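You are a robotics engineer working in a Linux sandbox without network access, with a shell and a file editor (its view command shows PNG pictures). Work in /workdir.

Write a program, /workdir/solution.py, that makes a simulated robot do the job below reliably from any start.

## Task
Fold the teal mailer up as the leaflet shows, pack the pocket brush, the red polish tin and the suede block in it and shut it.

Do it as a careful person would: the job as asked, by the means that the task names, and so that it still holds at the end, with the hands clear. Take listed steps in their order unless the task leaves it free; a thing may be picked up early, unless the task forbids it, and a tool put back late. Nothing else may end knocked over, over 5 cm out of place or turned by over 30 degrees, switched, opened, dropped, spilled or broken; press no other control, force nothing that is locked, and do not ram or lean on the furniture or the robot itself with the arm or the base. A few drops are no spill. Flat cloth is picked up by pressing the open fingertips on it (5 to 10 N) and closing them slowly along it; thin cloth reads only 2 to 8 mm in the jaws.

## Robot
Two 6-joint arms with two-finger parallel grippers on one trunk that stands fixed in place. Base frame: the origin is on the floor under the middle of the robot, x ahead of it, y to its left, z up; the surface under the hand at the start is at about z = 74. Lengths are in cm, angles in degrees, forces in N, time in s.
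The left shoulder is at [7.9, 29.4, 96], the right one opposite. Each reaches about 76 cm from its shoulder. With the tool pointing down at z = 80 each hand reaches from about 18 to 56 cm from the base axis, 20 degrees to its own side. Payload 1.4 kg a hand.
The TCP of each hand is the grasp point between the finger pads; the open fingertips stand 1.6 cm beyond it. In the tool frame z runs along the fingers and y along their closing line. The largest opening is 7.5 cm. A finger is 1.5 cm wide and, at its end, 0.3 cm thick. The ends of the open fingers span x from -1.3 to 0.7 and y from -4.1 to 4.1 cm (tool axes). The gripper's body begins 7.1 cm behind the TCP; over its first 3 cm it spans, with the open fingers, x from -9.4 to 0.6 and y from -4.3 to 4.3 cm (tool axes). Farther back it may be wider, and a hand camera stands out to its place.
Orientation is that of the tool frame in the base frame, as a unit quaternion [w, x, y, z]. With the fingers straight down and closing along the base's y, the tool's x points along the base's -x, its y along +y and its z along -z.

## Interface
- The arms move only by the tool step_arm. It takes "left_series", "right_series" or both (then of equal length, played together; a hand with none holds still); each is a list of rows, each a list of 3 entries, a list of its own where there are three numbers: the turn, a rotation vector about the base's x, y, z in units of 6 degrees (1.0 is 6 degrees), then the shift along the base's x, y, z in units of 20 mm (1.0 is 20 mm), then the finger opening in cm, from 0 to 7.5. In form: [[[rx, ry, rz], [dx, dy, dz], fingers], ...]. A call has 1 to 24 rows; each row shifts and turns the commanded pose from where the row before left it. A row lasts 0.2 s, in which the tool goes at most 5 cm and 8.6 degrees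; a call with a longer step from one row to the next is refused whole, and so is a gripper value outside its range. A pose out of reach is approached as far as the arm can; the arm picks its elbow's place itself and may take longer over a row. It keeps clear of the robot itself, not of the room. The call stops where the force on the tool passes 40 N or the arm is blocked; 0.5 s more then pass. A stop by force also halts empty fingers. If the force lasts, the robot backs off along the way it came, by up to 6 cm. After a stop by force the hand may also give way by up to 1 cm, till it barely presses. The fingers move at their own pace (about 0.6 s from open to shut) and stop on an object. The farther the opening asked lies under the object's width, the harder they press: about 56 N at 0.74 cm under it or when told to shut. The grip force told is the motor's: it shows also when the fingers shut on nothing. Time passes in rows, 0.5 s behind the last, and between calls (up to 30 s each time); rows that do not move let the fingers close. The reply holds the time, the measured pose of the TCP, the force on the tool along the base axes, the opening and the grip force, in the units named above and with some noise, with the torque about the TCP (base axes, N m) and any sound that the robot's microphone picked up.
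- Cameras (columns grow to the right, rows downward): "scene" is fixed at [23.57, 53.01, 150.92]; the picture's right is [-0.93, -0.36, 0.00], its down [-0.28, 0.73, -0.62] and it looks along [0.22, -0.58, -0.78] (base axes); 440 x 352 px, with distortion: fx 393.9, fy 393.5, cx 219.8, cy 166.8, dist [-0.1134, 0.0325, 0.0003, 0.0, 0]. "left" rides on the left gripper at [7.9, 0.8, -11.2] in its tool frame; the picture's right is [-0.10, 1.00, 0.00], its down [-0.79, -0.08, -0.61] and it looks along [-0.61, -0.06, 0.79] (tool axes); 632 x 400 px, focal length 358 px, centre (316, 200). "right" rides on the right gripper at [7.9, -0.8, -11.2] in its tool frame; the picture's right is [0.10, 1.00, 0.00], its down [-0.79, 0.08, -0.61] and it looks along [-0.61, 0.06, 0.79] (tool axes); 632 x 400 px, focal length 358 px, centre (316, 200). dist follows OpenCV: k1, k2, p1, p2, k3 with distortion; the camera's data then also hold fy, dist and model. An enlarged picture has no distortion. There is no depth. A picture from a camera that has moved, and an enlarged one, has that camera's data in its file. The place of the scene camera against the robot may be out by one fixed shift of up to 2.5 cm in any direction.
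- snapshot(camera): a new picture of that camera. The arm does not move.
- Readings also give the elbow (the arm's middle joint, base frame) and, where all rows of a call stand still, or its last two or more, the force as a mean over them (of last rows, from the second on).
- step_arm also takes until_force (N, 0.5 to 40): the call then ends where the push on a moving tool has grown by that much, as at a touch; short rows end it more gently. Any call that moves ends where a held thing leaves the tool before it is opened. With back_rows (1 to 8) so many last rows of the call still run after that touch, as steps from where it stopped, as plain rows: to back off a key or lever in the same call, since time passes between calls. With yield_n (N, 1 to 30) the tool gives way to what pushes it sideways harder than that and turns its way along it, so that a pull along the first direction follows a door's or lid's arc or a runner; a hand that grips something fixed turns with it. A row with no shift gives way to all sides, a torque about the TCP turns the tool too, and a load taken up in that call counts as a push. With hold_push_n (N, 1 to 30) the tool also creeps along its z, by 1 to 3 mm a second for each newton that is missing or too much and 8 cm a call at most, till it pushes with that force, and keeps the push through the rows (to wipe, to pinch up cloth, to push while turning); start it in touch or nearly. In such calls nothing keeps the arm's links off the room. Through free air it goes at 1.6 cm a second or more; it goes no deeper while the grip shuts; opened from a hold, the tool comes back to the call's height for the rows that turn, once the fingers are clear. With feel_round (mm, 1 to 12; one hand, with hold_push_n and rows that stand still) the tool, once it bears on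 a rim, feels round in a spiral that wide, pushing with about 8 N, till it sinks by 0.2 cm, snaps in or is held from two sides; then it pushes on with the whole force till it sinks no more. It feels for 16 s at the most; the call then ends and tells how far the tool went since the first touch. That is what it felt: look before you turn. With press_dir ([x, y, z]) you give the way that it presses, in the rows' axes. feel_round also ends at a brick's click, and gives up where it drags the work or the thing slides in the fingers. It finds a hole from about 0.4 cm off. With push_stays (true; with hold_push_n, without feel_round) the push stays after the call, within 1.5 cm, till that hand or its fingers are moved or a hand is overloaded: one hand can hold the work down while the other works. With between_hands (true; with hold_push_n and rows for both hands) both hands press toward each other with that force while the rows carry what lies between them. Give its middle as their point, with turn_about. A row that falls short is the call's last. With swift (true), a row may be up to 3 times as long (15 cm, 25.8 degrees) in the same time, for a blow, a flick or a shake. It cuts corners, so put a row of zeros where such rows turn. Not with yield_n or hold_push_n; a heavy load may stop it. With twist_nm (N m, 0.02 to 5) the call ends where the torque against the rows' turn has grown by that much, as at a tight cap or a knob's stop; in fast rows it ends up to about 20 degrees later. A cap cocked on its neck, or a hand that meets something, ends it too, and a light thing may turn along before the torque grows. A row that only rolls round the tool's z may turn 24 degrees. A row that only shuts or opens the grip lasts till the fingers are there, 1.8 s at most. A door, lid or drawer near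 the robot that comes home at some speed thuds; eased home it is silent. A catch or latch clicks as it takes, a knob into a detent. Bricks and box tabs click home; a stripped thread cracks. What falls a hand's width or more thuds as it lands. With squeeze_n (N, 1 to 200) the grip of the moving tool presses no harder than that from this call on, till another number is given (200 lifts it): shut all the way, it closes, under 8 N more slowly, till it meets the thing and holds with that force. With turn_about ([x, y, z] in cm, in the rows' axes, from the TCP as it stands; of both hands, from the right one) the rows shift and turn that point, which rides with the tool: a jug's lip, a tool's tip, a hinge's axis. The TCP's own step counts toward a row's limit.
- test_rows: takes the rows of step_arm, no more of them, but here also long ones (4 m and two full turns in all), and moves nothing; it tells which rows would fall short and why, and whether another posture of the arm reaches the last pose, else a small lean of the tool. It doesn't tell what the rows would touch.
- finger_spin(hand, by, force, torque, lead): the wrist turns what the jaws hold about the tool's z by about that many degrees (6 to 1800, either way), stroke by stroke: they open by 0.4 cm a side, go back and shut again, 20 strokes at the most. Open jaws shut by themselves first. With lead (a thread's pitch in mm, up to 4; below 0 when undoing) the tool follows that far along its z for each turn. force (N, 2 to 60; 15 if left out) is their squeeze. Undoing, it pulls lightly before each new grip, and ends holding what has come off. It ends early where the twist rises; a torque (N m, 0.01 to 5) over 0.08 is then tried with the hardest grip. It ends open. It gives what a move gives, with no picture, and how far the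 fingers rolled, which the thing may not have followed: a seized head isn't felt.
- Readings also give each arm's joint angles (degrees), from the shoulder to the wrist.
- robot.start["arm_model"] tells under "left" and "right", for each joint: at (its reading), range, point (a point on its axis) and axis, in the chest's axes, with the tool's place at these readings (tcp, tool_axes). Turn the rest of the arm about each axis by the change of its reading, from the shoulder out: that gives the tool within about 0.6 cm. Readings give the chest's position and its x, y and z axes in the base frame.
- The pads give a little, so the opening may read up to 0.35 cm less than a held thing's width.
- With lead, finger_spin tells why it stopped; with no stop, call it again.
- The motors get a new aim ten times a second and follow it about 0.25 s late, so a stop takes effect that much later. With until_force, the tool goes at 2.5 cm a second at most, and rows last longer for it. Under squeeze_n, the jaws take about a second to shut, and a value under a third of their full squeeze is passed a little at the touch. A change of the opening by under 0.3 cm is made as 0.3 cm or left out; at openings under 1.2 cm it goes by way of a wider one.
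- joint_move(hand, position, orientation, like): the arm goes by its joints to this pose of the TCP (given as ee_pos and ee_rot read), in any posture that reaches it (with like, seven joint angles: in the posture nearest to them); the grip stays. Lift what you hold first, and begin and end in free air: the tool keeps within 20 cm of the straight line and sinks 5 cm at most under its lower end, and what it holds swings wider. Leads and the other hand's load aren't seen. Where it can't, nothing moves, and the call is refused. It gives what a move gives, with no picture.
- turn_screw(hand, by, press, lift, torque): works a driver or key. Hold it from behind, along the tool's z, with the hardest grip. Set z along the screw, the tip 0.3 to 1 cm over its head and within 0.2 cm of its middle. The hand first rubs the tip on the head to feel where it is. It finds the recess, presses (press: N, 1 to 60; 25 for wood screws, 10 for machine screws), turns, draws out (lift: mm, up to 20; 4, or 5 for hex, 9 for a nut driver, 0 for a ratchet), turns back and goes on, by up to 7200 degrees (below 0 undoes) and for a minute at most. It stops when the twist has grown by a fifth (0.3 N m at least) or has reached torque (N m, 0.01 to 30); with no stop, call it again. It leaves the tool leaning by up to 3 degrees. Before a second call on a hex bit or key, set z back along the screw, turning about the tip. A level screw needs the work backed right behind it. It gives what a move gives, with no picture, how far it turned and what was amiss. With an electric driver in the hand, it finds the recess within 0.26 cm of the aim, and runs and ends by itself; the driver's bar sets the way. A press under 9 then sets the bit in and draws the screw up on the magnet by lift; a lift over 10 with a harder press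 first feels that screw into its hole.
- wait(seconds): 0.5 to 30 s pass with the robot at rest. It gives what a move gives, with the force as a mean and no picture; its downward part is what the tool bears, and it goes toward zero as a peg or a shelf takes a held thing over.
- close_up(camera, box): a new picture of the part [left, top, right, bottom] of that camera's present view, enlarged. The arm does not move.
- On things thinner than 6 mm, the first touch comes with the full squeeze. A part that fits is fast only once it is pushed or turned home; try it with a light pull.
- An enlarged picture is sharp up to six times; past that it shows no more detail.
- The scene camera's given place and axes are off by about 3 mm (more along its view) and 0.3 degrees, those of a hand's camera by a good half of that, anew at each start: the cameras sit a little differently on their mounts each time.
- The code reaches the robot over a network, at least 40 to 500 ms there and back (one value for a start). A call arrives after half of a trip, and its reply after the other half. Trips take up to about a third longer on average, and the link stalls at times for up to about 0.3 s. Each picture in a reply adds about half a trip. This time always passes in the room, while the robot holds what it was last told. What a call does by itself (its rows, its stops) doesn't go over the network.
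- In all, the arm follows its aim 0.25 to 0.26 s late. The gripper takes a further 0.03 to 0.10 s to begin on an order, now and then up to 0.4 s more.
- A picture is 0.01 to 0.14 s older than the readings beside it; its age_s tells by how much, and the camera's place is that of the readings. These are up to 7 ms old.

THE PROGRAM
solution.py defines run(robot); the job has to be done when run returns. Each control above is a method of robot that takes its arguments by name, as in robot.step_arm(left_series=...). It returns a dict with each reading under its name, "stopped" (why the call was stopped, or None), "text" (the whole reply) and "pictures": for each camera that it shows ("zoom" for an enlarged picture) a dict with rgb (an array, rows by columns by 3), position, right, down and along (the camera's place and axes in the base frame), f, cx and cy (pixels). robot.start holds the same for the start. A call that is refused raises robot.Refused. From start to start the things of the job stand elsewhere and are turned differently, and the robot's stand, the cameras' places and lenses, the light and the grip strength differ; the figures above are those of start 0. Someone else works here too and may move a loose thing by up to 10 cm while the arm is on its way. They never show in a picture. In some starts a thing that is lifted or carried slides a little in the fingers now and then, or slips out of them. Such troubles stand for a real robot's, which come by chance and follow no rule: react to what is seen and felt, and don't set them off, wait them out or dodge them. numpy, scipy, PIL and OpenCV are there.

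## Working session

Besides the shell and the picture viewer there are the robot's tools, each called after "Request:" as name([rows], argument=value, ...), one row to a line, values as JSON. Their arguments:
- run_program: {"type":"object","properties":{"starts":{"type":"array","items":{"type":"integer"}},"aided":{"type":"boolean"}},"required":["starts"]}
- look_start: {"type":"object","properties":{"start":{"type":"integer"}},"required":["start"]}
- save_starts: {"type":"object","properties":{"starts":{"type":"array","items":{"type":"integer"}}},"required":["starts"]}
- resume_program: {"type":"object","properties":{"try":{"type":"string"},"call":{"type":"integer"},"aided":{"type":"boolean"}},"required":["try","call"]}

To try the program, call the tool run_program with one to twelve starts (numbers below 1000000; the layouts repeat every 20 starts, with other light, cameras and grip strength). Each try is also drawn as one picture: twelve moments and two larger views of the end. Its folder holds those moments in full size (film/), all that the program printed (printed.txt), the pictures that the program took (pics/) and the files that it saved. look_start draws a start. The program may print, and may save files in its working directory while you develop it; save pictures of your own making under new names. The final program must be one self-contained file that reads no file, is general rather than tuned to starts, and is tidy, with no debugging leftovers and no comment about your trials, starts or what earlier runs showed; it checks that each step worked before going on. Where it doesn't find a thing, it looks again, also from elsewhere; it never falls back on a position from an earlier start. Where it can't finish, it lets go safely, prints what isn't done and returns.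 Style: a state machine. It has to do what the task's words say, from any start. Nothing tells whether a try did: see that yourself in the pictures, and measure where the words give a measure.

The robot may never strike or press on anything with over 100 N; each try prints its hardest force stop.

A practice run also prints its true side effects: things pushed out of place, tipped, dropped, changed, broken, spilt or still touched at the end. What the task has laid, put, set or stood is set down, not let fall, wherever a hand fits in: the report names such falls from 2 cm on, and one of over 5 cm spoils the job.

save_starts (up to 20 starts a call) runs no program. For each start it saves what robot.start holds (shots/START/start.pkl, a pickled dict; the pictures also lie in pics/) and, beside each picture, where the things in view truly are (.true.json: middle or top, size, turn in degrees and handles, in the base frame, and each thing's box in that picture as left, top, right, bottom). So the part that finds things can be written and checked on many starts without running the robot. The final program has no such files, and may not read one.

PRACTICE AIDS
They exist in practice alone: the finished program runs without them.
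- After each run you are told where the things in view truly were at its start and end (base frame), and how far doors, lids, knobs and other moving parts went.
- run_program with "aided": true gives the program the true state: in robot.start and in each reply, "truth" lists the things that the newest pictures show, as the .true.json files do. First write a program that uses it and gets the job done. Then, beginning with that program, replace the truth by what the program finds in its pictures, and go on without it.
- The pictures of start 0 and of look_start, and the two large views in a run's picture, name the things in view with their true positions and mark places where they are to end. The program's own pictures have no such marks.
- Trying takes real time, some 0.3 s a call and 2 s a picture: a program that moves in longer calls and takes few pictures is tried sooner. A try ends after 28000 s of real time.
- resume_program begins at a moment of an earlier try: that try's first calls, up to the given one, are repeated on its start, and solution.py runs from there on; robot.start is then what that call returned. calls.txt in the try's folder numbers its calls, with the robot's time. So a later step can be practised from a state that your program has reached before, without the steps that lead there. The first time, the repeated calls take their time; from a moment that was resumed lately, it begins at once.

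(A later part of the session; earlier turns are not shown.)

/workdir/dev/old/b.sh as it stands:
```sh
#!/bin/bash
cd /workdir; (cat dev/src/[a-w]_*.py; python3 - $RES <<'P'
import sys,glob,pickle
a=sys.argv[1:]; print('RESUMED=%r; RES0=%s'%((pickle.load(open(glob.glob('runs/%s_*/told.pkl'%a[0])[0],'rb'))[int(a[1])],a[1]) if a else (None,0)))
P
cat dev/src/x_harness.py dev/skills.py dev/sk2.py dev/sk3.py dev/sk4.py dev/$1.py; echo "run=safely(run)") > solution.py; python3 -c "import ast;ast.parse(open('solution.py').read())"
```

```bash
cd /workdir && cat dev/src/f_bench.py && cat dev/src/k_job.py && cat dev/src/z_dev.py
```

```text
# ---------------------------------------------------------------- moving about and looking

GAZE = unit([-0.42, 0, 0.91])  # in tool axes: the middle of the part of a picture that the fingers leave free
WANTED_ROOM = 2.5
NO_POINTS = np.zeros((0, 3))

# How a hand holds the mailer: by which part, where the mailer then lay, and the function that lets go.
Hold = namedtuple('Hold', 'part mailer release')


def ramp(angles, values):
    return lambda angle: np.interp(angle, angles, values)


def value_at(angle, value):
    return value(angle) if callable(value) else value


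def lowest_corner(R, opening=0.0):
    """How far the fingers reach below the hand's place."""
    return abs(R[2, 0]) * 0.6 + abs(R[2, 1]) * (opening / 2 + 0.25)


class Arc(namedtuple('Arc', 'hinge start quarter radius R behind')):
    """The way of a fingertip that pushes a panel round its crease, from the start toward the quarter turn."""

    def outward(self, angle):
        return self.start * cos(angle) + self.quarter * sin(angle)

    def place(self, angle):
        return self.hinge + self.outward(angle) * value_at(angle, self.radius) - self.behind * self.outward(angle + 90)

    def stops(self, first, last, moment=0.0, inward=0.0, step=8):
        return [Stop(self.place(angle), value_at(angle, self.R), None,
                     value_at(angle, moment) / value_at(angle, self.radius) * self.outward(angle + 90)
                     - value_at(angle, inward) * self.outward(angle))
                for angle in np.linspace(first, last, 2 + int(abs(last - first) / (step + 0.1)))[1:]]


class Bench:
    """The robot at its table, with what it knows of the mailer and the things."""

    def __init__(self, robot):
        self.robot, self.body = robot, Body(robot)
        self.hands = self.body.hands
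        self.cameras = {hand: Camera(hand, robot.start['pictures'][hand.name]) for hand in self.hands.values()}
        self.things, self.packed = things_to_pack(), []
        self.mailer = self.table = None
        self.series = []  # of sightings of the flat blank
        self.lid_side = LEFT  # where the lid points while the first walls go up
        self.locked = set()  # creases that can move no more
        self.holds = {}  # hand -> Hold
        self.loads = {}  # hand -> (thing, its pose in the hand's frame)

    def other(self, hand):
        return self.hands[-hand.side]

    def nearer_hand(self):
        return self.hands[LEFT if self.mailer['y'] > 0 else RIGHT]

    def busy(self, hand):
        return hand in self.holds or hand in self.loads

    def expect(self, folds):
        self.mailer = self.mailer.but(folds)

    # moves in the mailer's frame

    def placed(self, hand, stop):
        mailer = self.holds[hand].mailer if hand in self.holds else self.mailer
        place, R, opening, push = stop
        return Stop(None if place is None else mailer.at(place), None if R is None else mailer.axes @ R,
                    opening, None if push is None else mailer.axes @ push)

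    def move(self, hand, *stops, pace=2.0, **options):
        """Straight through stops given in the base frame."""
        self.body.play({hand: hand.line(stops, pace)}, **options)

    def go(self, hand, *stops, pace=2.0, **options):
        """Straight through stops given in the mailer's frame."""
        self.move(hand, *(self.placed(hand, stop) for stop in stops), pace=pace, **options)

    def fly(self, hand, place, R, opening):
        """Through free air to a pose given in the mailer's frame."""
        hand.finger = 0.0
        self.travel(hand, *self.placed(hand, Stop(place, R))[:2], opening)

    def back_off(self, hand, distance, rise=0.0):
        place, R = hand.goal
        self.move(hand, Stop(push=NO_PUSH), Stop(place + rise * Z), Stop(place + rise * Z - distance * R[:, 2]))

    def sweep(self, hand, arc, angles, moment, gain=0.4, most=14.0):
        """Pushes a panel along the arc, leg by leg; where the finger lags, it pushes harder and goes on from there."""
        more = 0.0
        for first, last in zip(angles, angles[1:]):
            for _ in range(4):
                self.go(hand, *arc.stops(first, last, lambda angle: max(0, value_at(angle, moment) + more)), pace=1.5)
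                ahead, radius = self.mailer.axes @ arc.outward(last + 90), value_at(last, arc.radius)
                lag = (hand.goal[0] - hand.pose[0]) @ ahead
                usual = value_at(last, moment)
                more = np.clip(more + gain * lag / hand.compliance(ahead) * radius, -0.4 * usual, most)
                if lag < 0.5 + 0.06 * radius or more == most:
                    break
                first = last - np.degrees((lag - 0.3) / radius)

    # ways through free air

    def surroundings(self, *left_out):
        """Like obstacles, but without the other arm and without the things named."""
        things = [thing.points() for thing in self.things if thing.pose and thing not in left_out]
        return NO_POINTS, self.mailer.raised_points() if self.mailer else NO_POINTS, np.vstack(things + [NO_POINTS])

    def obstacles(self, hand):
        other = self.other(hand)
        return (arm_balls(other, other.aim, other.opening),
                *self.surroundings(*(thing for thing, _ in self.loads.values()))[1:])

    def rooms(self, hand, q, opening, obstacles):
        """Room to the other arm, the card, the things, the stand, the table and what stands behind it."""
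        balls = arm_balls(hand, q, opening)
        if hand in self.loads:
            (thing, held), (place, R) = self.loads[hand], hand.pose_at(q)
            corners = place + thing.points(held)[::3] @ R.T
            balls = np.vstack([balls, np.pad(corners, ((0, 0), (0, 1)))])
        arm, card, things = obstacles
        return np.array([room_between(balls, arm) - 1, room_between(balls, card), room_between(balls, things) + 1,
                         room_to_stand(balls), room_to_table(balls), self.table.room(balls) if self.table else 9.0])

    def detours(self, hand, q):
        """Lists of joint angles to pass on leaving q or on coming to it, the plainest first."""
        place, R = hand.pose_at(q)
        out = hand.side * Y
        shifts = (6 * Z, -7 * R[:, 2], 9 * out, 7 * Z + 9 * out, 13 * Z, 5 * Z - 7 * X, 13 * Z + 13 * out)
        return [[]] + [[via] for via in (hand.joints_for(place + shift, R) for shift in shifts) if via is not None]

    def travel(self, hand, place, R, opening):
        """Takes the hand through free air to the pose."""
        end, other = hand.joints_near(place, R, hand.aim), self.other(hand)
        if not self.busy(other) and self.rooms(hand, end, opening, self.obstacles(hand))[0] < 2 * WANTED_ROOM:
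            self.home(other)
        self.body.play({hand: self.clear_way(hand, end, opening)})
        if hand.adrift and hand not in self.loads:
            self.body.anchor(hand)

    def clear_way(self, hand, end, opening):
        """A way to these joint angles that keeps clear of everything."""
        obstacles = self.obstacles(hand)
        wanted = np.minimum(WANTED_ROOM, np.minimum(self.rooms(hand, hand.aim, hand.opening, obstacles),
                                                    self.rooms(hand, end, opening, obstacles)) - 0.3)
        best = None
        pairs = sorted(itertools.product(enumerate(self.detours(hand, hand.aim)), enumerate(self.detours(hand, end))),
                       key=lambda pair: pair[0][0] + pair[1][0])
        for middle in ([], [hand.joints_for(*home_pose(hand))]):
            for (_, leaving), (_, coming) in pairs:
                way = hand.swing(leaving, hand.opening)
                way += hand.swing(leaving + middle + coming + [end], opening)[len(way):]
                rooms = np.min([self.rooms(hand, q, gap, obstacles) for q, gap, _ in way], axis=0)
                want = np.maximum(0, wanted - rooms)
                cost = want @ want + 0.01 * len(way)
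                if best is None or cost < best[0]:
                    best = cost, way, want, rooms
                if not want.any():
                    return way
            if best[2].max() < 1:
                break
        _, way, want, rooms = best
        if np.any((want > 0.5) & (rooms < 0)):
            raise Setback(f'no clear way for the {hand.name} hand')
        return way

    def home(self, hand):
        place, R = home_pose(hand)
        if np.linalg.norm(hand.goal[0] - place) > 1:
            self.travel(hand, place, R, hand.opening)

    # holding the mailer

    def take_hold(self, hand, held_part, release):
        self.holds[hand] = Hold(held_part, self.mailer, release)

    def holds_by(self, hand, held_part):
        return hand in self.holds and self.holds[hand].part == held_part

    def release(self, hand):
        if hand in self.holds:
            try:
                self.holds[hand].release(self, hand)
            finally:
                del self.holds[hand]

    # looking

    def picture(self, hand):
        other = self.other(hand)
        shot = self.robot.snapshot(camera=hand.name)['pictures'][hand.name]
        return Picture(self.cameras[hand], shot, hand.gap, arm_balls(other, other.q, other.gap))

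    def viewpoint(self, hand, target, R, distance):
        """The pose with this orientation from which the camera sees the target, or None if it is not to be had."""
        place = target - R @ (distance * GAZE + self.cameras[hand].mount)
        q = hand.joints_for(place, R, margin=4)
        if q is None or joint_room(q) < 4:
            return None
        rooms = self.rooms(hand, q, OPEN, self.obstacles(hand))
        return (place, R) if rooms[0 if self.busy(self.other(hand)) else 1:].min() > WANTED_ROOM else None

    def views(self, hand, target, distance, bearings, leans=(15, 25, 5, 35)):
        """Pictures of the target, one from each bearing (0 is the robot's side, 90 the hand's own) that can be had."""
        for angle in bearings:
            out = level(180 - hand.side * angle)
            poses = (self.viewpoint(hand, target, slanted(out, lean, out), distance + more)
                     for more in (0, 5) for lean in leans)
            pose = next(filter(None, poses), None)
            if pose:
                self.travel(hand, *pose, OPEN)
                yield self.picture(hand)

    def look(self, hand, ranges=None, bearings=(50,)):
        """Brings the mailer's place and folds up to date; ranges tells which creases may stand how far off."""
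        points = self.mailer.points()
        middle = (points.min(axis=0) + points.max(axis=0)) / 2
        distance = 31 + 0.5 * (middle[2] - TABLE) + 0.2 * np.ptp(points, axis=0).max()
        spare = [angle for angle in (60, 25, 90, 0) if min(abs(angle - np.array(bearings))) > 12]
        pictures = []
        for picture in self.views(hand, middle, distance, [*bearings, *spare]):
            pictures.append(picture)
            if len(pictures) >= len(bearings) and self.follow(pictures[-2:], ranges or {}):
                return
        if not (pictures and self.follow(pictures[-1:], ranges or {})):
            raise Setback('the mailer does not look as it should')

    def follow(self, pictures, ranges):
        """Fits the mailer to the pictures; tells whether it fits."""
        loose = [name for name in CREASES if self.mailer[name] and name not in self.locked]
        fits = []
        for turns in (None, range(-12, 13, 4), range(-90, 91, 6)):
            start = aligned(pictures[-1], aligned(pictures[-1], self.mailer, turns), (0,)) if turns else self.mailer
            fit = tracked(pictures, start, ranges, loose)
            fits.append((*match(pictures, fit), fit))
            if fits[-1][0] > 15 and fits[-1][1] > 0.85:
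                break
        length, share, fit = max(fits, key=lambda entry: entry[0] * entry[1])
        if length > 15 and share > 0.65:
            self.mailer = fit
        return self.mailer is fit


def home_pose(hand):
    return vec(32, 34 * hand.side, 94), pointing(-Z, -X)


# ---------------------------------------------------------------- the state machine

class GiveUp(Exception):
    """A step has failed too often."""


def ears(side):
    return [part(side, 'back ear'), part(side, 'front ear')]


def side_wall(side):
    return [part(side, name) for name in SIDE_WALL]


class Job:
    """Each state checks its own step: while that is not done it works on it, else it names the next state."""

    STEPS = ('laying the blank ready', 'raising front and back wall', 'folding the ears', 'locking the side walls',
             'packing the things', 'folding wings and tuck flap', 'shutting the lid')

    def __init__(self, robot):
        self.bench = Bench(robot)
        self.state, self.step, self.tries = self.find_mailer, 0, Counter()
        self.unsure = {}  # crease -> range that it may stand in, till it has been seen again
        self.wings_to_set, self.wing_aims = [RIGHT, LEFT], dict.fromkeys((LEFT, RIGHT), WING_SET)
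        self.upset = False

    def run(self):
        while self.state:
            try:
                if self.upset:
                    self.recover()
                self.state = self.state()
            except Setback as setback:
                print(f'Trying again: {setback}')
                self.upset = True

    def may_try(self, what, limit):
        self.tries[what] += 1
        return self.tries[what] <= limit

    def attempt(self, what, limit, unsure=None):
        if not self.may_try(what, limit):
            raise GiveUp(f'could not {what}')
        self.unsure.update(unsure or {})

    def check(self, hand, bearings=(50,)):
        """Sees what has come of the last moves."""
        self.bench.look(hand, self.unsure, bearings)
        self.unsure = {}

    def recover(self):
        """Lets go of everything and looks at the mailer anew."""
        bench = self.bench
        self.attempt('recover', 25)
        self.clear_hands()
        if bench.table:
            try:
                self.check(bench.nearer_hand(), (30, 80))
            except Setback:
                find_again(bench, self.unsure)
        self.upset = False

    def clear_hands(self):
        bench = self.bench
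        for hand in sorted(bench.hands.values(), key=bench.busy):
            with suppress(Setback):
                if hand in bench.loads:
                    put_down_load(bench, hand)
            bench.loads.pop(hand, None)
            with suppress(Setback):
                if hand in bench.holds:
                    bench.release(hand)
                elif hand.pose[0][2] < TABLE + 20:
                    bench.move(hand, Stop(opening=min(OPEN, max(hand.gap, 1.0)), push=NO_PUSH), squeeze_n=FULL_SQUEEZE)
                    bench.back_off(hand, 6, rise=1.0)
            with suppress(Setback):
                bench.home(hand)

    def note_locked(self, side):
        fixed = side_wall(side) + ears(side) + ['front', 'back']
        self.bench.locked.update(fixed)
        self.bench.expect(dict.fromkeys(fixed, 89.5))
< truncated lines 337-381 >
...oosen_back(bench)
        self.check(bench.other(front_hand) if bench.holds else front_hand, (20, 80))
        return self.loosen_creases

    def raise_walls(self):
        bench = self.bench
        lid_hand, front_hand = bench.hands[bench.lid_side], bench.hands[-bench.lid_side]
        if bench.mailer['back'] < 84 and self.may_try('raise the back wall', 3) or bench.mailer['back'] < 70:
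            self.attempt('fold the back wall', 5, {'back': (10, 120), 'lid': (-10, 60),
                                                    **{part(side, 'back ear'): (-60, 10) for side in (LEFT, RIGHT)}})
            raise_back(bench)
            self.check(lid_hand, (20, 80))
        elif bench.mailer['front'] < 4:
            self.attempt('lift the front edge', 8, {'front': (0, 25)})
            loosen_front(bench)
            self.check(front_hand, (20, 80))
        elif bench.mailer['front'] < 38 or abs(wrapped(bench.mailer['heading'])) > 40:
            self.attempt('raise the front wall', 4, {'front': (0, 95)})
            raise_front(bench)
            self.check(lid_hand, (20, 80))
        else:
            return self.fold_ears
        return self.raise_walls

    def fold_ears(self):
        bench, self.step = self.bench, 2
        for side, wall in itertools.product((-bench.lid_side, bench.lid_side), ('back', 'front')):
            ear = part(side, f'{wall} ear')
            if bench.mailer[part(side, 'outer')] < 30 and bench.mailer[ear] < 72 and self.tries[ear] < 4:
                hold_for(bench, side)
                self.tries[ear] += 1
                self.unsure.update({ear: (-50, 110)})
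                fold_ear(bench, side, wall)
                self.check(bench.hands[side], (70,))
                return self.fold_ears
        return self.lock_side_walls

    def lock_side_walls(self):
        bench, self.step = self.bench, 3
        for side in (bench.lid_side, -bench.lid_side):
            outer = part(side, 'outer')
            if outer in bench.locked:
                continue
            if bench.mailer[outer] > 80 and not self.may_try(f'press the {outer} wall home', 2):
                self.note_locked(side)
                continue
            rolled = bench.mailer[outer] > 30 and sum(bench.mailer[name] for name in side_wall(side)[1:]) > 45
            self.attempt(f'lock the {SIDE_NAME[side]} wall', 6)
            hold_for(bench, side)
            clicks = bench.body.clicks
            self.unsure.update({name: (0, 105) for name in side_wall(side)})
            if not bench.locked:
                right_back_wall(bench, side)
            (straddle_wall if rolled else roll_wall)(bench, side)
            lock_wall(bench, side)
            if bench.body.clicks > clicks:
                self.note_locked(side)
            self.check(bench.hands[side], (20, 80))
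            return self.fold_ears
        return self.pack_things

    def pack_things(self):
        def lies_in_box(thing):
            return thing.pose and in_box(bench, thing.pose[0]) and thing.shows_in(pictures, bench.mailer)

        bench, self.step = self.bench, 4
        free_hands(bench)
        pictures = inspect_box(bench)
        bench.packed += [thing for thing in bench.things if thing not in bench.packed
                         and lies_in_box(thing) and self.tries[f'straighten the {thing.name}'] >= 2]
        thing = next((thing for thing in bench.things if thing not in bench.packed), None)
        if not thing:
            return self.fold_flaps
        self.attempt(f'pack the {thing.name}', 8)
        if lies_in_box(thing):
            self.tries[f'straighten the {thing.name}'] += 1
        else:
            pictures = locate(bench, thing)
        grasp = packing_grasp(bench, thing, thing.pose)
        if grasp:
            pack(bench, thing, grasp, pictures)
        else:
            put_aside(bench, thing, pictures)
        return self.pack_things

    def fold_flaps(self):
        bench, self.step = self.bench, 5
        holder, worker = bench.hands[RIGHT], bench.hands[LEFT]
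        if bench.mailer[part(LEFT, 'wing')] < 78 and self.may_try('fold the left wing', 3):
            hold_lid(bench, holder)
            self.unsure.update({part(LEFT, 'wing'): (0, 120)})
            pinch_wing(bench, worker)
            bench.release(worker)
        elif bench.mailer[part(RIGHT, 'wing')] < 78 and self.may_try('fold the right wing', 3):
            hold_lid(bench, holder)
        elif bench.mailer['tuck'] < 48 and self.may_try('fold the tuck flap', 3):
            hold_lid(bench, holder)
            self.unsure.update({'tuck': (0, 100)})
            fold_tuck(bench, worker)
        elif bench.holds:
            self.unsure.update({part(RIGHT, 'wing'): (0, 120), 'lid': (-5, 30)})
            free_hands(bench)
        else:
            return self.shut
        self.check(worker, (25, 80))
        return self.fold_flaps

    def set_wings(self):
        """Each wing is best seen from across the box; what it missed by is made up for in the next nudge."""
        bench = self.bench
        side = self.wings_to_set[0]
        wing = part(side, 'wing')
        self.unsure.update({wing: (70, 120)})
        self.check(bench.hands[-side], (25, 60))
        miss = bench.mailer[wing] - WING_SET
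        if miss > 3.5 and self.may_try(f'spread the {wing}', 5):
            self.wing_aims[side] -= min(miss, 5) * (self.tries[f'spread the {wing}'] > 1)
            spread_wing(bench, bench.hands[side], self.wing_aims[side])
        elif miss < -9 and bench.mailer['lid'] < 25 and self.may_try(f'pinch the {wing} again', 2):
            hold_wall(bench, bench.hands[-side])
            pinch_wing(bench, bench.hands[side])
            free_hands(bench)
        else:
            self.wings_to_set.pop(0)
            return self.shut
        return self.set_wings

    def shut(self):
        bench, self.step = self.bench, 6
        if bench.mailer['lid'] > 86:
            self.clear_hands()
            return None
        if self.wings_to_set and bench.mailer['lid'] < 45:
            return self.set_wings
        self.attempt('shut the lid', 4, {'lid': (0, 95), 'tuck': (30, 120)})
        self.wings_to_set = [RIGHT, LEFT]
        hand = bench.hands[LEFT if bench.mailer['y'] > -3 else RIGHT]
        bench.home(bench.other(hand))
        felt = shut_lid(bench, hand)
        self.check(hand, (15, 85))
        bench.expect({'lid': min(felt, bench.mailer['lid'])})
        return self.shut


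def run(robot):
    job = Job(robot)
    try:
        job.run()
        print('The mailer is folded, packed and shut.')
    except GiveUp as reason:
        job.clear_hands()
        print(f'Stopped: {reason}. Not done: {", ".join(Job.STEPS[job.step:])}.')


# ======== development harness (not part of the final program)
import sys, time, pickle, io, zlib, base64, types, traceback
np.set_printoptions(precision=1, suppress=True, linewidth=200)
_G = globals(); _LOG = open('log.txt', 'w'); _TR = open('trace.txt', 'w'); _SPY = [None]; _JOB = [None]
def log(*a):
    s = ' '.join(map(str, a)); n = _SPY[0].n if _SPY[0] else 0
    for f in (_LOG, _TR): f.write(f'{n} {s}\n'); f.flush()
def trace(s): _TR.write(f'{_SPY[0].n}   {s}\n'); _TR.flush()
def print(*a): log('PRINT', *a)
TRUE_NAME = {'front': 'front wall', 'back': 'back wall', 'lid': 'lid', 'tuck': 'tuck flap'}
for _s in (1, -1):
    for _a, _b in (('outer', 'outer wall'), ('top', 'wall top'), ('inner', 'inner wall'), ('front ear',) * 2, ('back ear',) * 2, ('wing', 'lid wing')):
        TRUE_NAME[part(_s, _a)] = part(_s, _b)
def short(n): return ''.join(w[0] for w in n.split()).upper()
def tidy(v): return str(np.round(v, 1)).replace('  ', ' ').replace('[ ', '[').replace('. ', ' ').replace('.]', ']').replace('  ', ' ').replace('-0 ', '0 ')
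class Spy:
    def __init__(s, robot):
        s.robot = robot; s.start = robot.start; s.Refused = robot.Refused; s.T = {}; s.n = RES0; s.time = 0; s.seen = {}; s.upd(robot.start)
    def upd(s, r):
        for t in r.get('truth', []): s.T[t['name']] = t
        s.now = {t['name'] for t in r.get('truth', [])}; s.time = r.get('time', s.time)
        odd = {k: r[k] for k in r if not k.startswith(('left_', 'right_', 'chest', 'time', 'truth', 'text', 'pictures', 'stopped', 'left joints', 'right joints', 'arm_model')) and 'so far' not in k}
        if odd and not r.get('pictures'): log('NOTE', str(odd)[:200])
        if r.get('stopped'): log('STOP', r['stopped'])
    def __getattr__(s, k):
        def f(**kw):
            s.n += 1; r = getattr(s.robot, k)(**kw); s.upd(r); return r
        return f
    def mailer(s):
        m = s.T.get('teal mailer')
        return m and {'x': m['centre'][0], 'y': m['centre'][1], 'heading': m['yaw'] + 90, **{k: s.T['teal mailer ' + v]['now'] for k, v in TRUE_NAME.items() if 'teal mailer ' + v in s.now}}
    def changes(s):
        t = s.mailer(); o = []
        if not t: return ''
        m = s.T['teal mailer']; p = np.array([*m['centre'], t['heading'], m['tilt']], float); p[2] -= 74
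        if (abs(p - s.seen.get('M', 0)) > [.15, .15, .15, 1.2, 1.2]).any(): s.seen['M'] = p; o.append('M' + tidy(p))
        for k in CREASES:
            if k in t and abs(t[k] - s.seen.get(k, 0)) > 1.5: s.seen[k] = t[k]; o.append('%s=%.0f' % (short(k), t[k]))
        for n, u in s.T.items():
            if not n.startswith('teal') and 'centre' in u:
                p = np.array([*u['centre'], u['yaw'] + 90, u.get('tilt', 0)], float)
                if (abs(p - s.seen.get(n, 0)) > [.2, .2, .15, 3, 3]).any(): s.seen[n] = p; o.append(n.split()[-1] + tidy(p))
        return ' '.join(o)
class _P(pickle.Pickler):
    def persistent_id(s, o):
        if isinstance(o, Spy): return ('spy',)
        if isinstance(o, (type, types.FunctionType)) and _G.get(o.__name__) is o and not o.__module__.startswith(('numpy', 'scipy', 'collections')): return ('g', o.__name__)
        if isinstance(o, types.FunctionType) and '<locals>' in o.__qualname__:
            return ('fn', o.__qualname__, dict(zip(o.__code__.co_freevars, [c.cell_contents for c in o.__closure__ or ()])))
class _U(pickle.Unpickler):
    def persistent_load(s, p):
        if p[0] == 'spy': return _SPY[0]
        if p[0] == 'g': return _G[p[1]]
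        outer, _, inner = p[1].split('.'); code = next(c for c in _ORIG.get(outer, _G[outer]).__code__.co_consts if getattr(c, 'co_name', 0) == inner)
        return types.FunctionType(code, _G, inner, None, tuple(types.CellType(p[2][n]) for n in code.co_freevars))
_ORIG = {}
def dumps(o): b = io.BytesIO(); _P(b, 4).dump(o); return zlib.compress(b.getvalue(), 1)
def loads(b): return _U(io.BytesIO(zlib.decompress(b))).load()
def hook(owner, name):
    def deco(f):
        orig = owner[name] if isinstance(owner, dict) else getattr(owner, name)
        def g(*a, **k): return f(orig, *a, **k)
        g.__name__ = name; g.__qualname__ = name
        if isinstance(owner, dict): _ORIG[name] = orig; owner[name] = g
        else: setattr(owner, name, g)
    return deco
def caller():
    f = sys._getframe(2)
    while f.f_code.co_name in ('g', '_', 'move', 'go', 'play', 'fly', 'travel', 'sweep', 'home', 'views', 'release', 'back_off', 'look', 'check'): last = f.f_code.co_name; f = f.f_back
    return f'{f.f_code.co_name}:{f.f_lineno - f.f_code.co_firstlineno}' + ('' if last in ('go', 'move', 'g') else '/' + last)
@hook(Body, 'play')
def _(orig, self, ways, **kw):
    try: return orig(self, ways, **kw)
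    finally:
        m = _JOB[0].bench.mailer; M = m.axes if m else np.eye(3)
        trace(caller() + ''.join(' |%s e%s F%s g%.1f' % (h.name[0], tidy((h.pose[0] - h.goal[0]) @ M), tidy(np.round(h.felt @ M)), h.gap) for h in ways) + ' | ' + _SPY[0].changes())
@hook(Bench, 'picture')
def _(orig, self, hand):
    p = orig(self, hand); p.n = _K[0]; _K[0] += 1; return p
_K = [0]
@hook(Body, 'anchor')
def _(orig, self, h):
    q, (p, R) = h.q, h.reading; orig(self, h); log(' anchor', h.name, h.adrift, tidy(h.reading[0] - p), tidy(turn_between(R, h.reading[1])))
def light(ps): return [(p.n, p.camera, p.q, p.gap, p.other_arm) for p in ps]
_SEEN = open('seen.pkl', 'wb')
def record(*a): pickle.dump(dumps(a), _SEEN); _SEEN.flush()
@hook(Bench, 'follow')
def _(orig, self, pictures, ranges):
    before = self.mailer; t0 = time.process_time(); ok = orig(self, pictures, ranges); t = _SPY[0].mailer(); m = self.mailer
    record('follow', _SPY[0].n, light(pictures), before.values, ranges, self.locked, m.values, t)
    o = ' '.join('%s=%.0f' % (short(k), m[k]) + ('(%.0f)' % t[k] if t and k in t else '') for k in CREASES if k in ranges or t and k in t and abs(t[k] - m[k]) > 4)
    d = ' d' + tidy([m['x'] - t['x'], m['y'] - t['y'], wrapped(m['heading'] - t['heading'])]) if t else ''
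    log(' saw' if ok else ' MISS', caller(), tidy([m['x'], m['y'], m['heading']]) + d, o, 'm%.0f/%.2f' % match(pictures, m), '%.1fs' % (time.process_time() - t0)); return ok
def things_line(bench):
    o = []
    for t in bench.things:
        u = next((v for n, v in _SPY[0].T.items() if n.split()[-1] == t.name.split()[-1]), None)
        if not t.pose: o.append(t.name.split()[-1] + '?'); continue
        p = np.r_[t.pose[0][:2], bearing(t.pose[1][:, 0])]
        o.append(t.name.split()[-1] + tidy(p) + ('*' if t in bench.packed else '') + ('d' + tidy([*(p[:2] - u['centre'][:2]), 0 if t.round else (p[2] - u['yaw']) % 180 - 90]) if u else ''))
    return ' '.join(o)
for _n in ('locate', 'inspect_box', 'calibrate_on_blank'):
    @hook(_G, _n)
    def _(orig, bench, *a, _n=_n):
        try: return orig(bench, *a)
        finally: log(' ' + _n, things_line(bench), *([tidy(h.errors[:6]) for h in bench.hands.values()] if _n[0] == 'c' else []))
@hook(_G, 'pick_up')
def _(orig, bench, thing, g, *a):
    log(' pick', thing.name, g.hand.name, 'cost %.1f lean %.0f out %.0f open %.1f' % (g.cost, g.lean, bearing(g.R[:, 0]), g.opening)); return orig(bench, thing, g, *a)
def run(robot):
    spy = _SPY[0] = Spy(robot); job = _JOB[0] = loads(base64.b64decode(RESUMED)) if RESUMED else Job(spy); points = open('points.pkl', 'wb')
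    if RESUMED: exec(AFTER_RESUME, _G, {'job': job, 'bench': job.bench})
    try:
        while job.state:
            try:
                pickle.dump((spy.n, dumps(job)), points); points.flush(); log('STATE', job.state.__name__, 't=%.0f' % spy.time, 'upset' * job.upset)
                if job.state.__name__ == STOP_AT or spy.n > MAX_CALLS: return
                if job.upset: job.recover()
                job.state = job.state()
            except Setback as setback:
                log('SETBACK', setback, [f.name for f in traceback.extract_tb(sys.exc_info()[2]) if f.name not in ('g', '_')][1:]); job.upset = True
                if job.tries['recover'] >= MAX_RECOVER: return
        log('DONE', 't=%.0f' % spy.time, spy.mailer() and {short(k): round(v) for k, v in spy.mailer().items()})
    except GiveUp as reason:
        log('GIVEUP', reason); job.clear_hands()
    except Exception:
        log('CRASH', traceback.format_exc()[-900:])
```

```bash
cd /workdir && sed -n 78,135p dev/src/k_job.py; cat dev/b.sh dev/sum.sh dev/tr.sh
```

```text
                    bench.back_off(hand, 6, rise=1.0)
            with suppress(Setback):
                bench.home(hand)

    def note_locked(self, side):
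        fixed = side_wall(side) + ears(side) + ['front', 'back']
        self.bench.locked.update(fixed)
        self.bench.expect(dict.fromkeys(fixed, 89.5))
        self.unsure = {name: limits for name, limits in self.unsure.items() if name not in fixed}

    # states

    def find_mailer(self):
        self.attempt('find the flat mailer', 3)
        survey(self.bench)
        return self.clear_way

    def clear_way(self):
        bench = self.bench
        for thing in bench.things:
            if (not thing.pose or in_the_way(bench, thing)) and self.may_try(f'move the {thing.name} aside', 5):
                pictures = locate(bench, thing)
                if in_the_way(bench, thing):
                    put_aside(bench, thing, pictures)
                    locate(bench, thing)
                    self.check(bench.nearer_hand())
                return self.clear_way
        return self.loosen_creases if self.tries['calibrate'] else self.turn_blank

    def turn_blank(self):
        bench = self.bench
        if not lies_sideways(bench) and self.may_try('shove the blank', 10):
            shove_blank(bench)
            self.check(bench.nearer_hand())
            return self.turn_blank
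        if self.may_try('calibrate', 3):
            calibrate_on_blank(bench, [])
        return self.clear_way

    def loosen_creases(self):
        bench, self.step = self.bench, 1
        mailer, front_hand = bench.mailer, bench.hands[-bench.lid_side]
        if lid_end_height(mailer) > 3:
            return self.raise_walls
        free_hands(bench)
        if not lies_sideways(bench, slack=2.5) and mailer['front'] < 15 and self.may_try('shove the blank', 14):
            shove_blank(bench)
        elif mailer['front'] < 5:
            self.attempt('lift the front edge', 6, {'front': (0, 25)})
            loosen_front(bench)
        else:
            self.attempt('bend the back crease', 4, {'back': (0, 50), 'front': (0, 35)})
            loosen_back(bench)
        self.check(bench.other(front_hand) if bench.holds else front_hand, (20, 80))
        return self.loosen_creases

    def raise_walls(self):
        bench = self.bench
#!/bin/bash
# [RES="067 123"] [STOP=state] [REC=n] [MAXC=n] [AFTER="python"] dev/b.sh   -> solution.py with harness;  dev/b.sh final -> plain
cd /workdir
if [ "$1" = final ]; then cat dev/src/[a-w]_*.py > solution.py; else
(cat dev/src/[a-w]_*.py dev/src/z_dev.py; python3 - $RES <<'P'
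import sys,glob,pickle,base64,os
a=sys.argv[1:]; R=None; n=0
if a:
    f=open(glob.glob(('runs/%s/points.pkl' if '_' in a[0] else 'runs/%s_*/points.pkl')%a[0])[0],'rb')
    while 1:
        n,b=pickle.load(f)
        if n==int(a[1]): break
    R=base64.b64encode(b)
E=os.environ.get
print('RESUMED=%r; RES0=%d; STOP_AT=%r; MAX_RECOVER=%s; MAX_CALLS=%s; AFTER_RESUME=%r'%(R,n,E('STOP'),E('REC',6),E('MAXC',1500),E('AFTER','')))
P
) > solution.py; fi; python3 -c "import ast;ast.parse(open('solution.py').read())"
#!/bin/bash
for d in /workdir/runs/$1*; do echo "== $(basename $d) leant:$(grep -c leant $d/log.txt)"; grep -E "SETBACK|GIVEUP|CRASH|DONE|MISS" $d/log.txt | sed "s/; the commanded pose is now the measured one//;s/'//g" | cut -c1-170 | head -${2:-7}; done
#!/bin/bash
# dev/tr.sh run from to [width]
awk -v a=$2 -v b=$3 '$1>=a && $1<=b' /workdir/runs/$1*/trace.txt | grep -vE "(/fly|/check|/look|/home|/views|/travel) \|.*\| $" | sed 's/\/sweep//;s/   / /' | cut -c1-${4:-140}
```

```bash
cd /workdir && cat dev/src/i_pack.py
```

```text
# ---------------------------------------------------------------- handling the things

GRIP_HEIGHT, GRIP_SQUEEZE = 0.85, 20
PACKING_LEAN = 38  # takes the fingers over the front wall and keeps the gripper off the upright lid
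WORK_AREAS = ((0, 58, 28), (37, 55, 35))  # from x, to x, half width
# Room that a grasp must have and should have to card, things, stand, table and what stands behind it.
LEAST_ROOMS, GOOD_ROOMS = np.array([-0.7, 0.7, 1.0, 0.4, -3.0]), np.array([1.5, 1.8, 2.5, 0.4, 2.0])

# held is the pose that the thing will have in the hand's frame.
Grasp = namedtuple('Grasp', 'cost hand place R lean width opening held')


def way_out(R):
    return unit(Z - R[:, 2])


def awkwardness(bench, hand, place, R, opening, obstacles):
    """How hard it is for the hand to come down to this pose; infinite where it cannot."""
    angles = [hand.joints_for(place + distance * way_out(R), R) for distance in (0, 3, 8)]
    if any(q is None or joint_room(q) < 1 for q in angles):
        return np.inf
    rooms = np.min([bench.rooms(hand, q, opening, obstacles)[1:] for q in angles], axis=0)
    lack = np.maximum(0, GOOD_ROOMS - rooms) * [1, 2, 1, 1, 0.5]
    return lack @ lack + max(0, 1 - min(map(joint_room, angles)) / 15) if (rooms > LEAST_ROOMS).all() else np.inf


def grasps(bench, thing, pose, leans, skews=(0,), rolls=(0,), lengthwise=False):
    """The ways to grip the thing at this pose, the best first."""
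    sides = range(0, 360, 20) if thing.round else range(0, 360, 90 if lengthwise and thing.size[0] < 6.5 else 180)
    found, obstacles, boxed = [], bench.surroundings(thing), in_box(bench, pose[0])
    place = pose[0] + (GRIP_HEIGHT - thing.size[2] / 2) * Z
    for hand, side, skew, lean, roll in itertools.product(bench.hands.values(), sides, (0,) if thing.round else skews,
                                                          leans, rolls):
        out, width = pose[1] @ level(side), thing.size[0 if side % 180 else 1]
        square = slanted(out, lean, out)
        R = turn(skew * Z) @ turn(roll * out) @ square
        for spare in (1.8, 1.1) if boxed else (2.8, 1.6):
            opening = min(OPEN, width + spare + abs(skew) / 30)
            grip = place + max(0, lowest_corner(R, opening) + 0.25 - GRIP_HEIGHT) * Z
            if boxed and not all(in_box(bench, grip + way * (opening / 2 + 0.7) * R[:, 1]) for way in (1, -1)):
                continue
            cost = (awkwardness(bench, hand, grip, R, opening, obstacles) + abs(skew) / 15 + abs(roll) / 6
                    + abs(lean - leans[0]) / 25 + 1.5 / (opening - width))
            if cost < np.inf:
                held = square.T @ (pose[0] - grip), square.T @ pose[1]
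                found.append(Grasp(cost, hand, grip, R, lean, width, opening, held))
    return sorted(found, key=lambda grasp: grasp.cost)


def packing_grasp(bench, thing, pose):
    leans, boxed = (PACKING_LEAN, PACKING_LEAN - 3, PACKING_LEAN + 3), in_box(bench, pose[0])
    options = grasps(bench, thing, pose, leans, *(((0,), (0, -10, 10)) if boxed else ((0, -12, 12),)))
    return options[0] if options and options[0].cost < (14 if boxed else 4) else None


def in_box(bench, place):
    return (abs(bench.mailer.own(place)[:2]) < [4.9, 7.9]).all() and bench.mailer['front'] > 45


def locate(bench, thing):
    """Looks for the thing where it was, then round about there, then all over the table; returns a close picture."""
    def view(distance):
        hands = sorted(bench.hands.values(), key=lambda hand: -hand.side * thing.pose[0][1])
        views = (bench.views(hand, thing.pose[0], distance, (10, 50, 90), (10, 25, 35)) for hand in hands)
        return list(itertools.islice(itertools.chain.from_iterable(views), 1))

    for _ in range(3):
        pictures = view(27) if thing.pose else []
        pose = thing.find(pictures, bench.table)
        if pose and np.linalg.norm(pose[0] - thing.pose[0]) < 5:
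            thing.pose = pose
            return pictures
        pose = pose or thing.pose and thing.find(view(42), bench.table)
        thing.pose = pose or thing.find(search_table(bench), bench.table)
        if not thing.pose:
            break
    raise Setback(f'the {thing.name} is not in sight')


def pick_up(bench, thing, grasp, pictures):
    """Grips the thing, which the pictures show, and lifts it a little."""
    hand, out = grasp.hand, way_out(grasp.R)
    hand.finger = 0.0
    bench.travel(hand, grasp.place + 8 * out, grasp.R, grasp.opening)
    judges = [thing.judge(picture, bench.mailer) for picture in [bench.picture(hand)] + pictures]
    score, seen = thing.fitted(judges[:1], thing.pose, (X, Y), Z)
    if score < -0.1 or score > 0.3 and np.linalg.norm(seen[0] - thing.pose[0]) > 1.5:
        raise Setback(f'the {thing.name} has been moved')
    place = grasp.place + thing.fitted(judges, thing.pose, (X, Y), Z)[1][0] - thing.pose[0]
    bench.move(hand, Stop(place + 3 * out))
    bench.move(hand, Stop(place), pace=1)
    bench.move(hand, Stop(opening=0), *[PAUSE] * 5, squeeze_n=GRIP_SQUEEZE)
    bench.loads[hand] = thing, grasp.held
    if not 1.2 < hand.gap < grasp.width + 0.35:
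        let_go(bench, hand)
        raise Setback(f'the fingers missed the {thing.name}')
    bench.move(hand, Stop(place + Z), Stop(place + 4.5 * out), pace=1.2)


def resting(thing, held, R, spot):
    """The hand's place at which the thing in it rests on the spot."""
    points = thing.points(held) @ R.T
    return spot - [*points[:, :2].mean(axis=0), points[:, 2].min()]


def let_go(bench, hand, spare=1.6):
    """Opens the fingers by so much and draws them up from the thing."""
    (thing, held), (place, R) = bench.loads.pop(hand), hand.pose
    x, y, _ = place + R @ held[0]
    thing.pose = thing.lying(x, y, bearing(R @ held[1] @ X))
    bench.move(hand, Stop(opening=min(OPEN, hand.gap + spare), push=NO_PUSH), PAUSE, PAUSE, squeeze_n=FULL_SQUEEZE)
    bench.move(hand, Stop(hand.goal[0] + 2 * Z), pace=1)


def blank_way(bench):
    """Points of the table that the mailer covers or has yet to be shoved across."""
    if bench.mailer['back'] > 45:
        return bench.mailer.points()
    way = on_the_way(bench.mailer, steps_to(bench.mailer, sideways_goal(bench)), 10)
    return np.vstack([mailer.points()[::2] for mailer in way])


def in_work_area(points):
    return any(((points[:, 0] > near) & (points[:, 0] < far) & (abs(points[:, 1]) < half)).any()
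               for near, far, half in WORK_AREAS)


def in_the_way(bench, thing):
    if lies_sideways(bench):
        return in_work_area(thing.points())
    return cdist(thing.points(), blank_way(bench)).min() < 3.5


def parking(bench, thing, grasp):
    """The hand's pose for setting the thing down out of the way and handy for packing, or None."""
    obstacles, taken, options = bench.surroundings(thing), cKDTree(blank_way(bench)), []
    for x, y, angle in itertools.product(range(24, 64, 3), range(-49, 50, 3), range(90, 271, 30)):
        R = slanted(level(angle), grasp.lean, level(angle))
        place = resting(thing, grasp.held, R, vec(x, y, TABLE))
        pose = place + R @ grasp.held[0], R @ grasp.held[1]
        near = np.linalg.norm(pose[0] - thing.pose[0]) + abs(angle - 180) / 6
        options.append((near + 100 * in_work_area((thing.points(pose) - pose[0]) * 1.3 + pose[0]), place, R, pose))
    for _, place, R, pose in sorted(options, key=lambda option: option[0]):
        points = thing.points(pose)
        if (bench.table.margin(points) > 3 and bench.table.room(points) > 5 and taken.query(points)[0].min() > 5
                and room_between(np.pad(points, ((0, 0), (0, 1))), obstacles[2]) > 4
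                and awkwardness(bench, grasp.hand, place, R, grasp.opening, obstacles) < 0.4
                and packing_grasp(bench, thing, pose)):
            return place, R
    return None


def set_down(bench, hand, place, R):
    bench.travel(hand, place + 4.5 * way_out(R), R, 0)
    bench.move(hand, Stop(place + Z), Stop(place - 0.1 * Z), pace=1)
    let_go(bench, hand)
    bench.move(hand, Stop(place + 8 * way_out(R)))


def drag(bench, thing, goal):
    """Slides the thing toward the goal, with the fingertips pressing on its top."""
    step = (goal - thing.pose[0]) * [1, 1, 0]
    step *= min(1, 12 / np.linalg.norm(step))
    top, obstacles = thing.pose[0] + (thing.size[2] / 2 + 0.3) * Z + 0.6 * unit(step), bench.surroundings(thing)
    options = [(hand, slanted(level(angle), lean, level(angle))) for hand in bench.hands.values()
               for angle in range(0, 360, 20) for lean in (20, 38, 49)]
    costs = [sum(awkwardness(bench, hand, place, R, 0, obstacles) for place in (top, top + step)) for hand, R in options]
    if min(costs) == np.inf:
        raise Setback(f'the {thing.name} is out of reach')
    hand, R = options[np.argmin(costs)]
    hand.finger = 0.0
    bench.travel(hand, top + 8 * way_out(R), R, 0)
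    bench.move(hand, Stop(top + Z))
    bench.move(hand, Stop(top, push=-6 * Z), Stop(top + step, push=2 * unit(step) - 6 * Z), Stop(push=NO_PUSH),
               Stop(top + step + 8 * way_out(R)), pace=1)
    thing.pose = thing.pose[0] + step, thing.pose[1]


def put_aside(bench, thing, pictures):
    """Moves the thing to where it is out of the way and can be gripped for packing."""
    options = grasps(bench, thing, thing.pose, (20, 5, 32, 40, 46), (0, -20, 20), (0, -10, 10), lengthwise=True)
    for hand in dict.fromkeys(grasp.hand for grasp in options):
        grasp = next(grasp for grasp in options if grasp.hand is hand)
        spot = parking(bench, thing, grasp)
        if spot:
            pick_up(bench, thing, grasp, pictures)
            set_down(bench, hand, *spot)
            return
    if in_box(bench, thing.pose[0]):
        drag(bench, thing, bench.mailer.at(vec(0.5, 0.6 * bench.mailer.own(thing.pose[0])[1], 0)))
    else:
        drag(bench, thing, vec(40, 38 if thing.pose[0][1] > 0 else -38, TABLE))


# ---------------------------------------------------------------- packing

# Where the things lie in the box, side by side, so that wings and tuck flap find room along the walls.
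SLOTS = {'pocket brush': 4.7, 'red polish tin': -0.3, 'suede block': -4.8}
FINGER_ROOM, WIDEST = 0.6, 6.8
COMING_DOWN, STAYING = 0.5, 1.1  # toward the back wall, which lines a long thing up


def views_into_box(bench):
    """A picture from each side; each hand's calibration is shifted so that both see the box at one place."""
    pictures, places = [], []
    for hand in bench.hands.values():
        bench.home(bench.other(hand))
        for picture in itertools.islice(bench.views(hand, bench.mailer.at(2 * Z), 31, (70, 40), (0, 10, 20)), 1):
            if bench.follow([picture], {}):
                pictures.append(picture)
                places.append(bench.mailer.place)
    if not pictures or np.linalg.norm(places[0] - places[-1]) > 1.8:
        raise Setback('the box has been moved')
    for picture, place in zip(pictures, places):
        picture.camera.hand.errors[6:9] += np.mean(places, axis=0) - place
        picture.develop()
    bench.follow(pictures, {})
    return pictures


def inspect_box(bench):
    """Notes which things lie well in the box, and returns the pictures; what lies under another thing stays noted."""
    pictures = views_into_box(bench)
    bench.packed = [thing for thing in bench.packed if any(
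        np.linalg.norm(other.pose[0] - thing.pose[0] - 1.8 * Z) < 1.6 for other in bench.things if other.pose)]
    for thing in bench.things:
        if thing in bench.packed or not thing.pose or np.linalg.norm(thing.pose[0] - bench.mailer.place) > 20:
            continue
        judges = [thing.judge(picture, bench.mailer, bench.mailer.at(Z)) for picture in pictures]
        guesses = [thing.lying(*bench.mailer.at(vec(a, b, 0))[:2], bench.mailer['heading'] + angle, CARD)
                   for a in (-2, 0.4, 2.8) for b in np.arange(-6, 6.1, 1.2) for angle in range(0, 180, 30)]
        guess = max([thing.pose] + guesses, key=lambda pose: sum(judge(pose) for judge in judges))
        score, pose = thing.fitted(judges, guess, (X, Y), Z)
        if score > 0.3 * len(judges):
            thing.pose, points = pose, bench.mailer.own(thing.points(pose))
            if abs(points[:, 1]).max() < 6.9 and -4.5 < points[:, 0].min() and points[:, 0].max() < 5.3:
                bench.packed.append(thing)
    return pictures


def slot(bench, thing):
    """Where in the box the thing comes down and where it stays: beside the others if there is room, else on them."""
    wanted, half = SLOTS[thing.name], thing.size[1] / 2
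    spans = [bench.mailer.own(other.points())[:, 1] for other in bench.packed]
    free = [(b, min([2.0] + [max(span.min() - b, b - span.max()) - half for span in spans]))
            for b in np.arange(half - WIDEST, WIDEST - half + 0.01, 0.1)]
    free = [(b, room) for b, room in free if room > FINGER_ROOM]
    if not free:
        base = max(bench.packed, key=lambda other: other.size[1])
        on_top = vec(COMING_DOWN, np.clip(bench.mailer.own(base.pose[0])[1], -3.5, 3.5), CARD + base.size[2])
        return on_top, on_top
    b = min(free, key=lambda entry: abs(entry[0] - wanted) - 1.5 * min(entry[1], 1.2))[0]
    return vec(COMING_DOWN, b, CARD), vec(STAYING, np.clip(b, half - 6.1, 6.1 - half), CARD)


def pack(bench, thing, grasp, pictures):
    hand, watcher = grasp.hand, bench.other(grasp.hand)
    down, end = slot(bench, thing)
    upright = slanted(-X, grasp.lean, -X)
    roll = np.sign(down[1]) * np.interp(abs(down[1]) + thing.size[1] / 2, [4.8, WIDEST], [0, 15])
    R, over = turn(roll * X) @ upright, vec(-1.2, down[1], 6.6)
    end = end - thing.size[2] / 2 * sin(roll) * Y
    came_from_box = in_box(bench, thing.pose[0])
    pick_up(bench, thing, grasp, pictures)
    if came_from_box:
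        bench.move(hand, Stop(hand.goal[0] + 2.5 * Z))
    else:
        bench.fly(hand, resting(thing, grasp.held, upright, vec(-2, 17 * hand.side, 4.5)), upright, 0)
    bench.look(watcher, bearings=(90,))
    if not came_from_box:
        bench.go(hand, Stop(resting(thing, grasp.held, upright, vec(-2, 12 * hand.side, 6.8)), upright))
    bench.go(hand, Stop(resting(thing, grasp.held, R, over), R))

    views = [bench.picture(watcher), bench.picture(hand)]
    bench.follow(views[:1], {})
    place, axes = hand.pose
    carried = place + axes @ grasp.held[0], axes @ grasp.held[1]
    score, seen = thing.fitted([thing.judge(view, bench.mailer, carried[0]) for view in views], carried,
                               (axes[:, 0], axes[:, 2]), axes[:, 1])
    held = (axes.T @ (seen[0] - place), axes.T @ seen[1]) if score > 0.5 else grasp.held
    bench.loads[hand] = thing, held
    if np.linalg.norm(held[0] - grasp.held[0]) > 1.3 or np.linalg.norm(turn_between(held[1], grasp.held[1])) > 22:
        raise Setback(f'the {thing.name} has slid in the fingers')

    def at(spot):
        return resting(thing, held, R, spot)

    bench.go(hand, Stop(at(vec(*down[:2], 6.2))), Stop(at(down + 0.5 * Z)), Stop(at(end + 0.3 * Z)),
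             Stop(at(end - 0.1 * Z)), pace=0.8)
    let_go(bench, hand, spare=0.9)
    thing.pose = thing.pose[0] + end[2] * Z, thing.pose[1]
    bench.go(hand, Stop(at(end + vec(-0.3, 0, 6))), Stop(at(end + vec(-4, 0, 9))))


def put_down_load(bench, hand):
    """Sets down what the hand carries, clear of the box, or notes where it lost it."""
    thing, held = bench.loads[hand]
    place, R = hand.goal
    if hand.gap < 1.2:
        let_go(bench, hand)
        return
    if np.linalg.norm(place - bench.mailer.place) < 16:
        bench.move(hand, Stop(place + max(0, TABLE + 8.5 - place[2]) * Z))
    thing.pose = place + R @ held[0], R @ held[1]
    lean = np.degrees(np.arccos(-R[2, 2]))
    spot = parking(bench, thing, Grasp(0, hand, place, R, lean, hand.gap, min(OPEN, hand.gap + 1.6), held))
    set_down(bench, hand, *(spot or (resting(thing, held, R, vec(*thing.pose[0][:2], TABLE)), R)))
```

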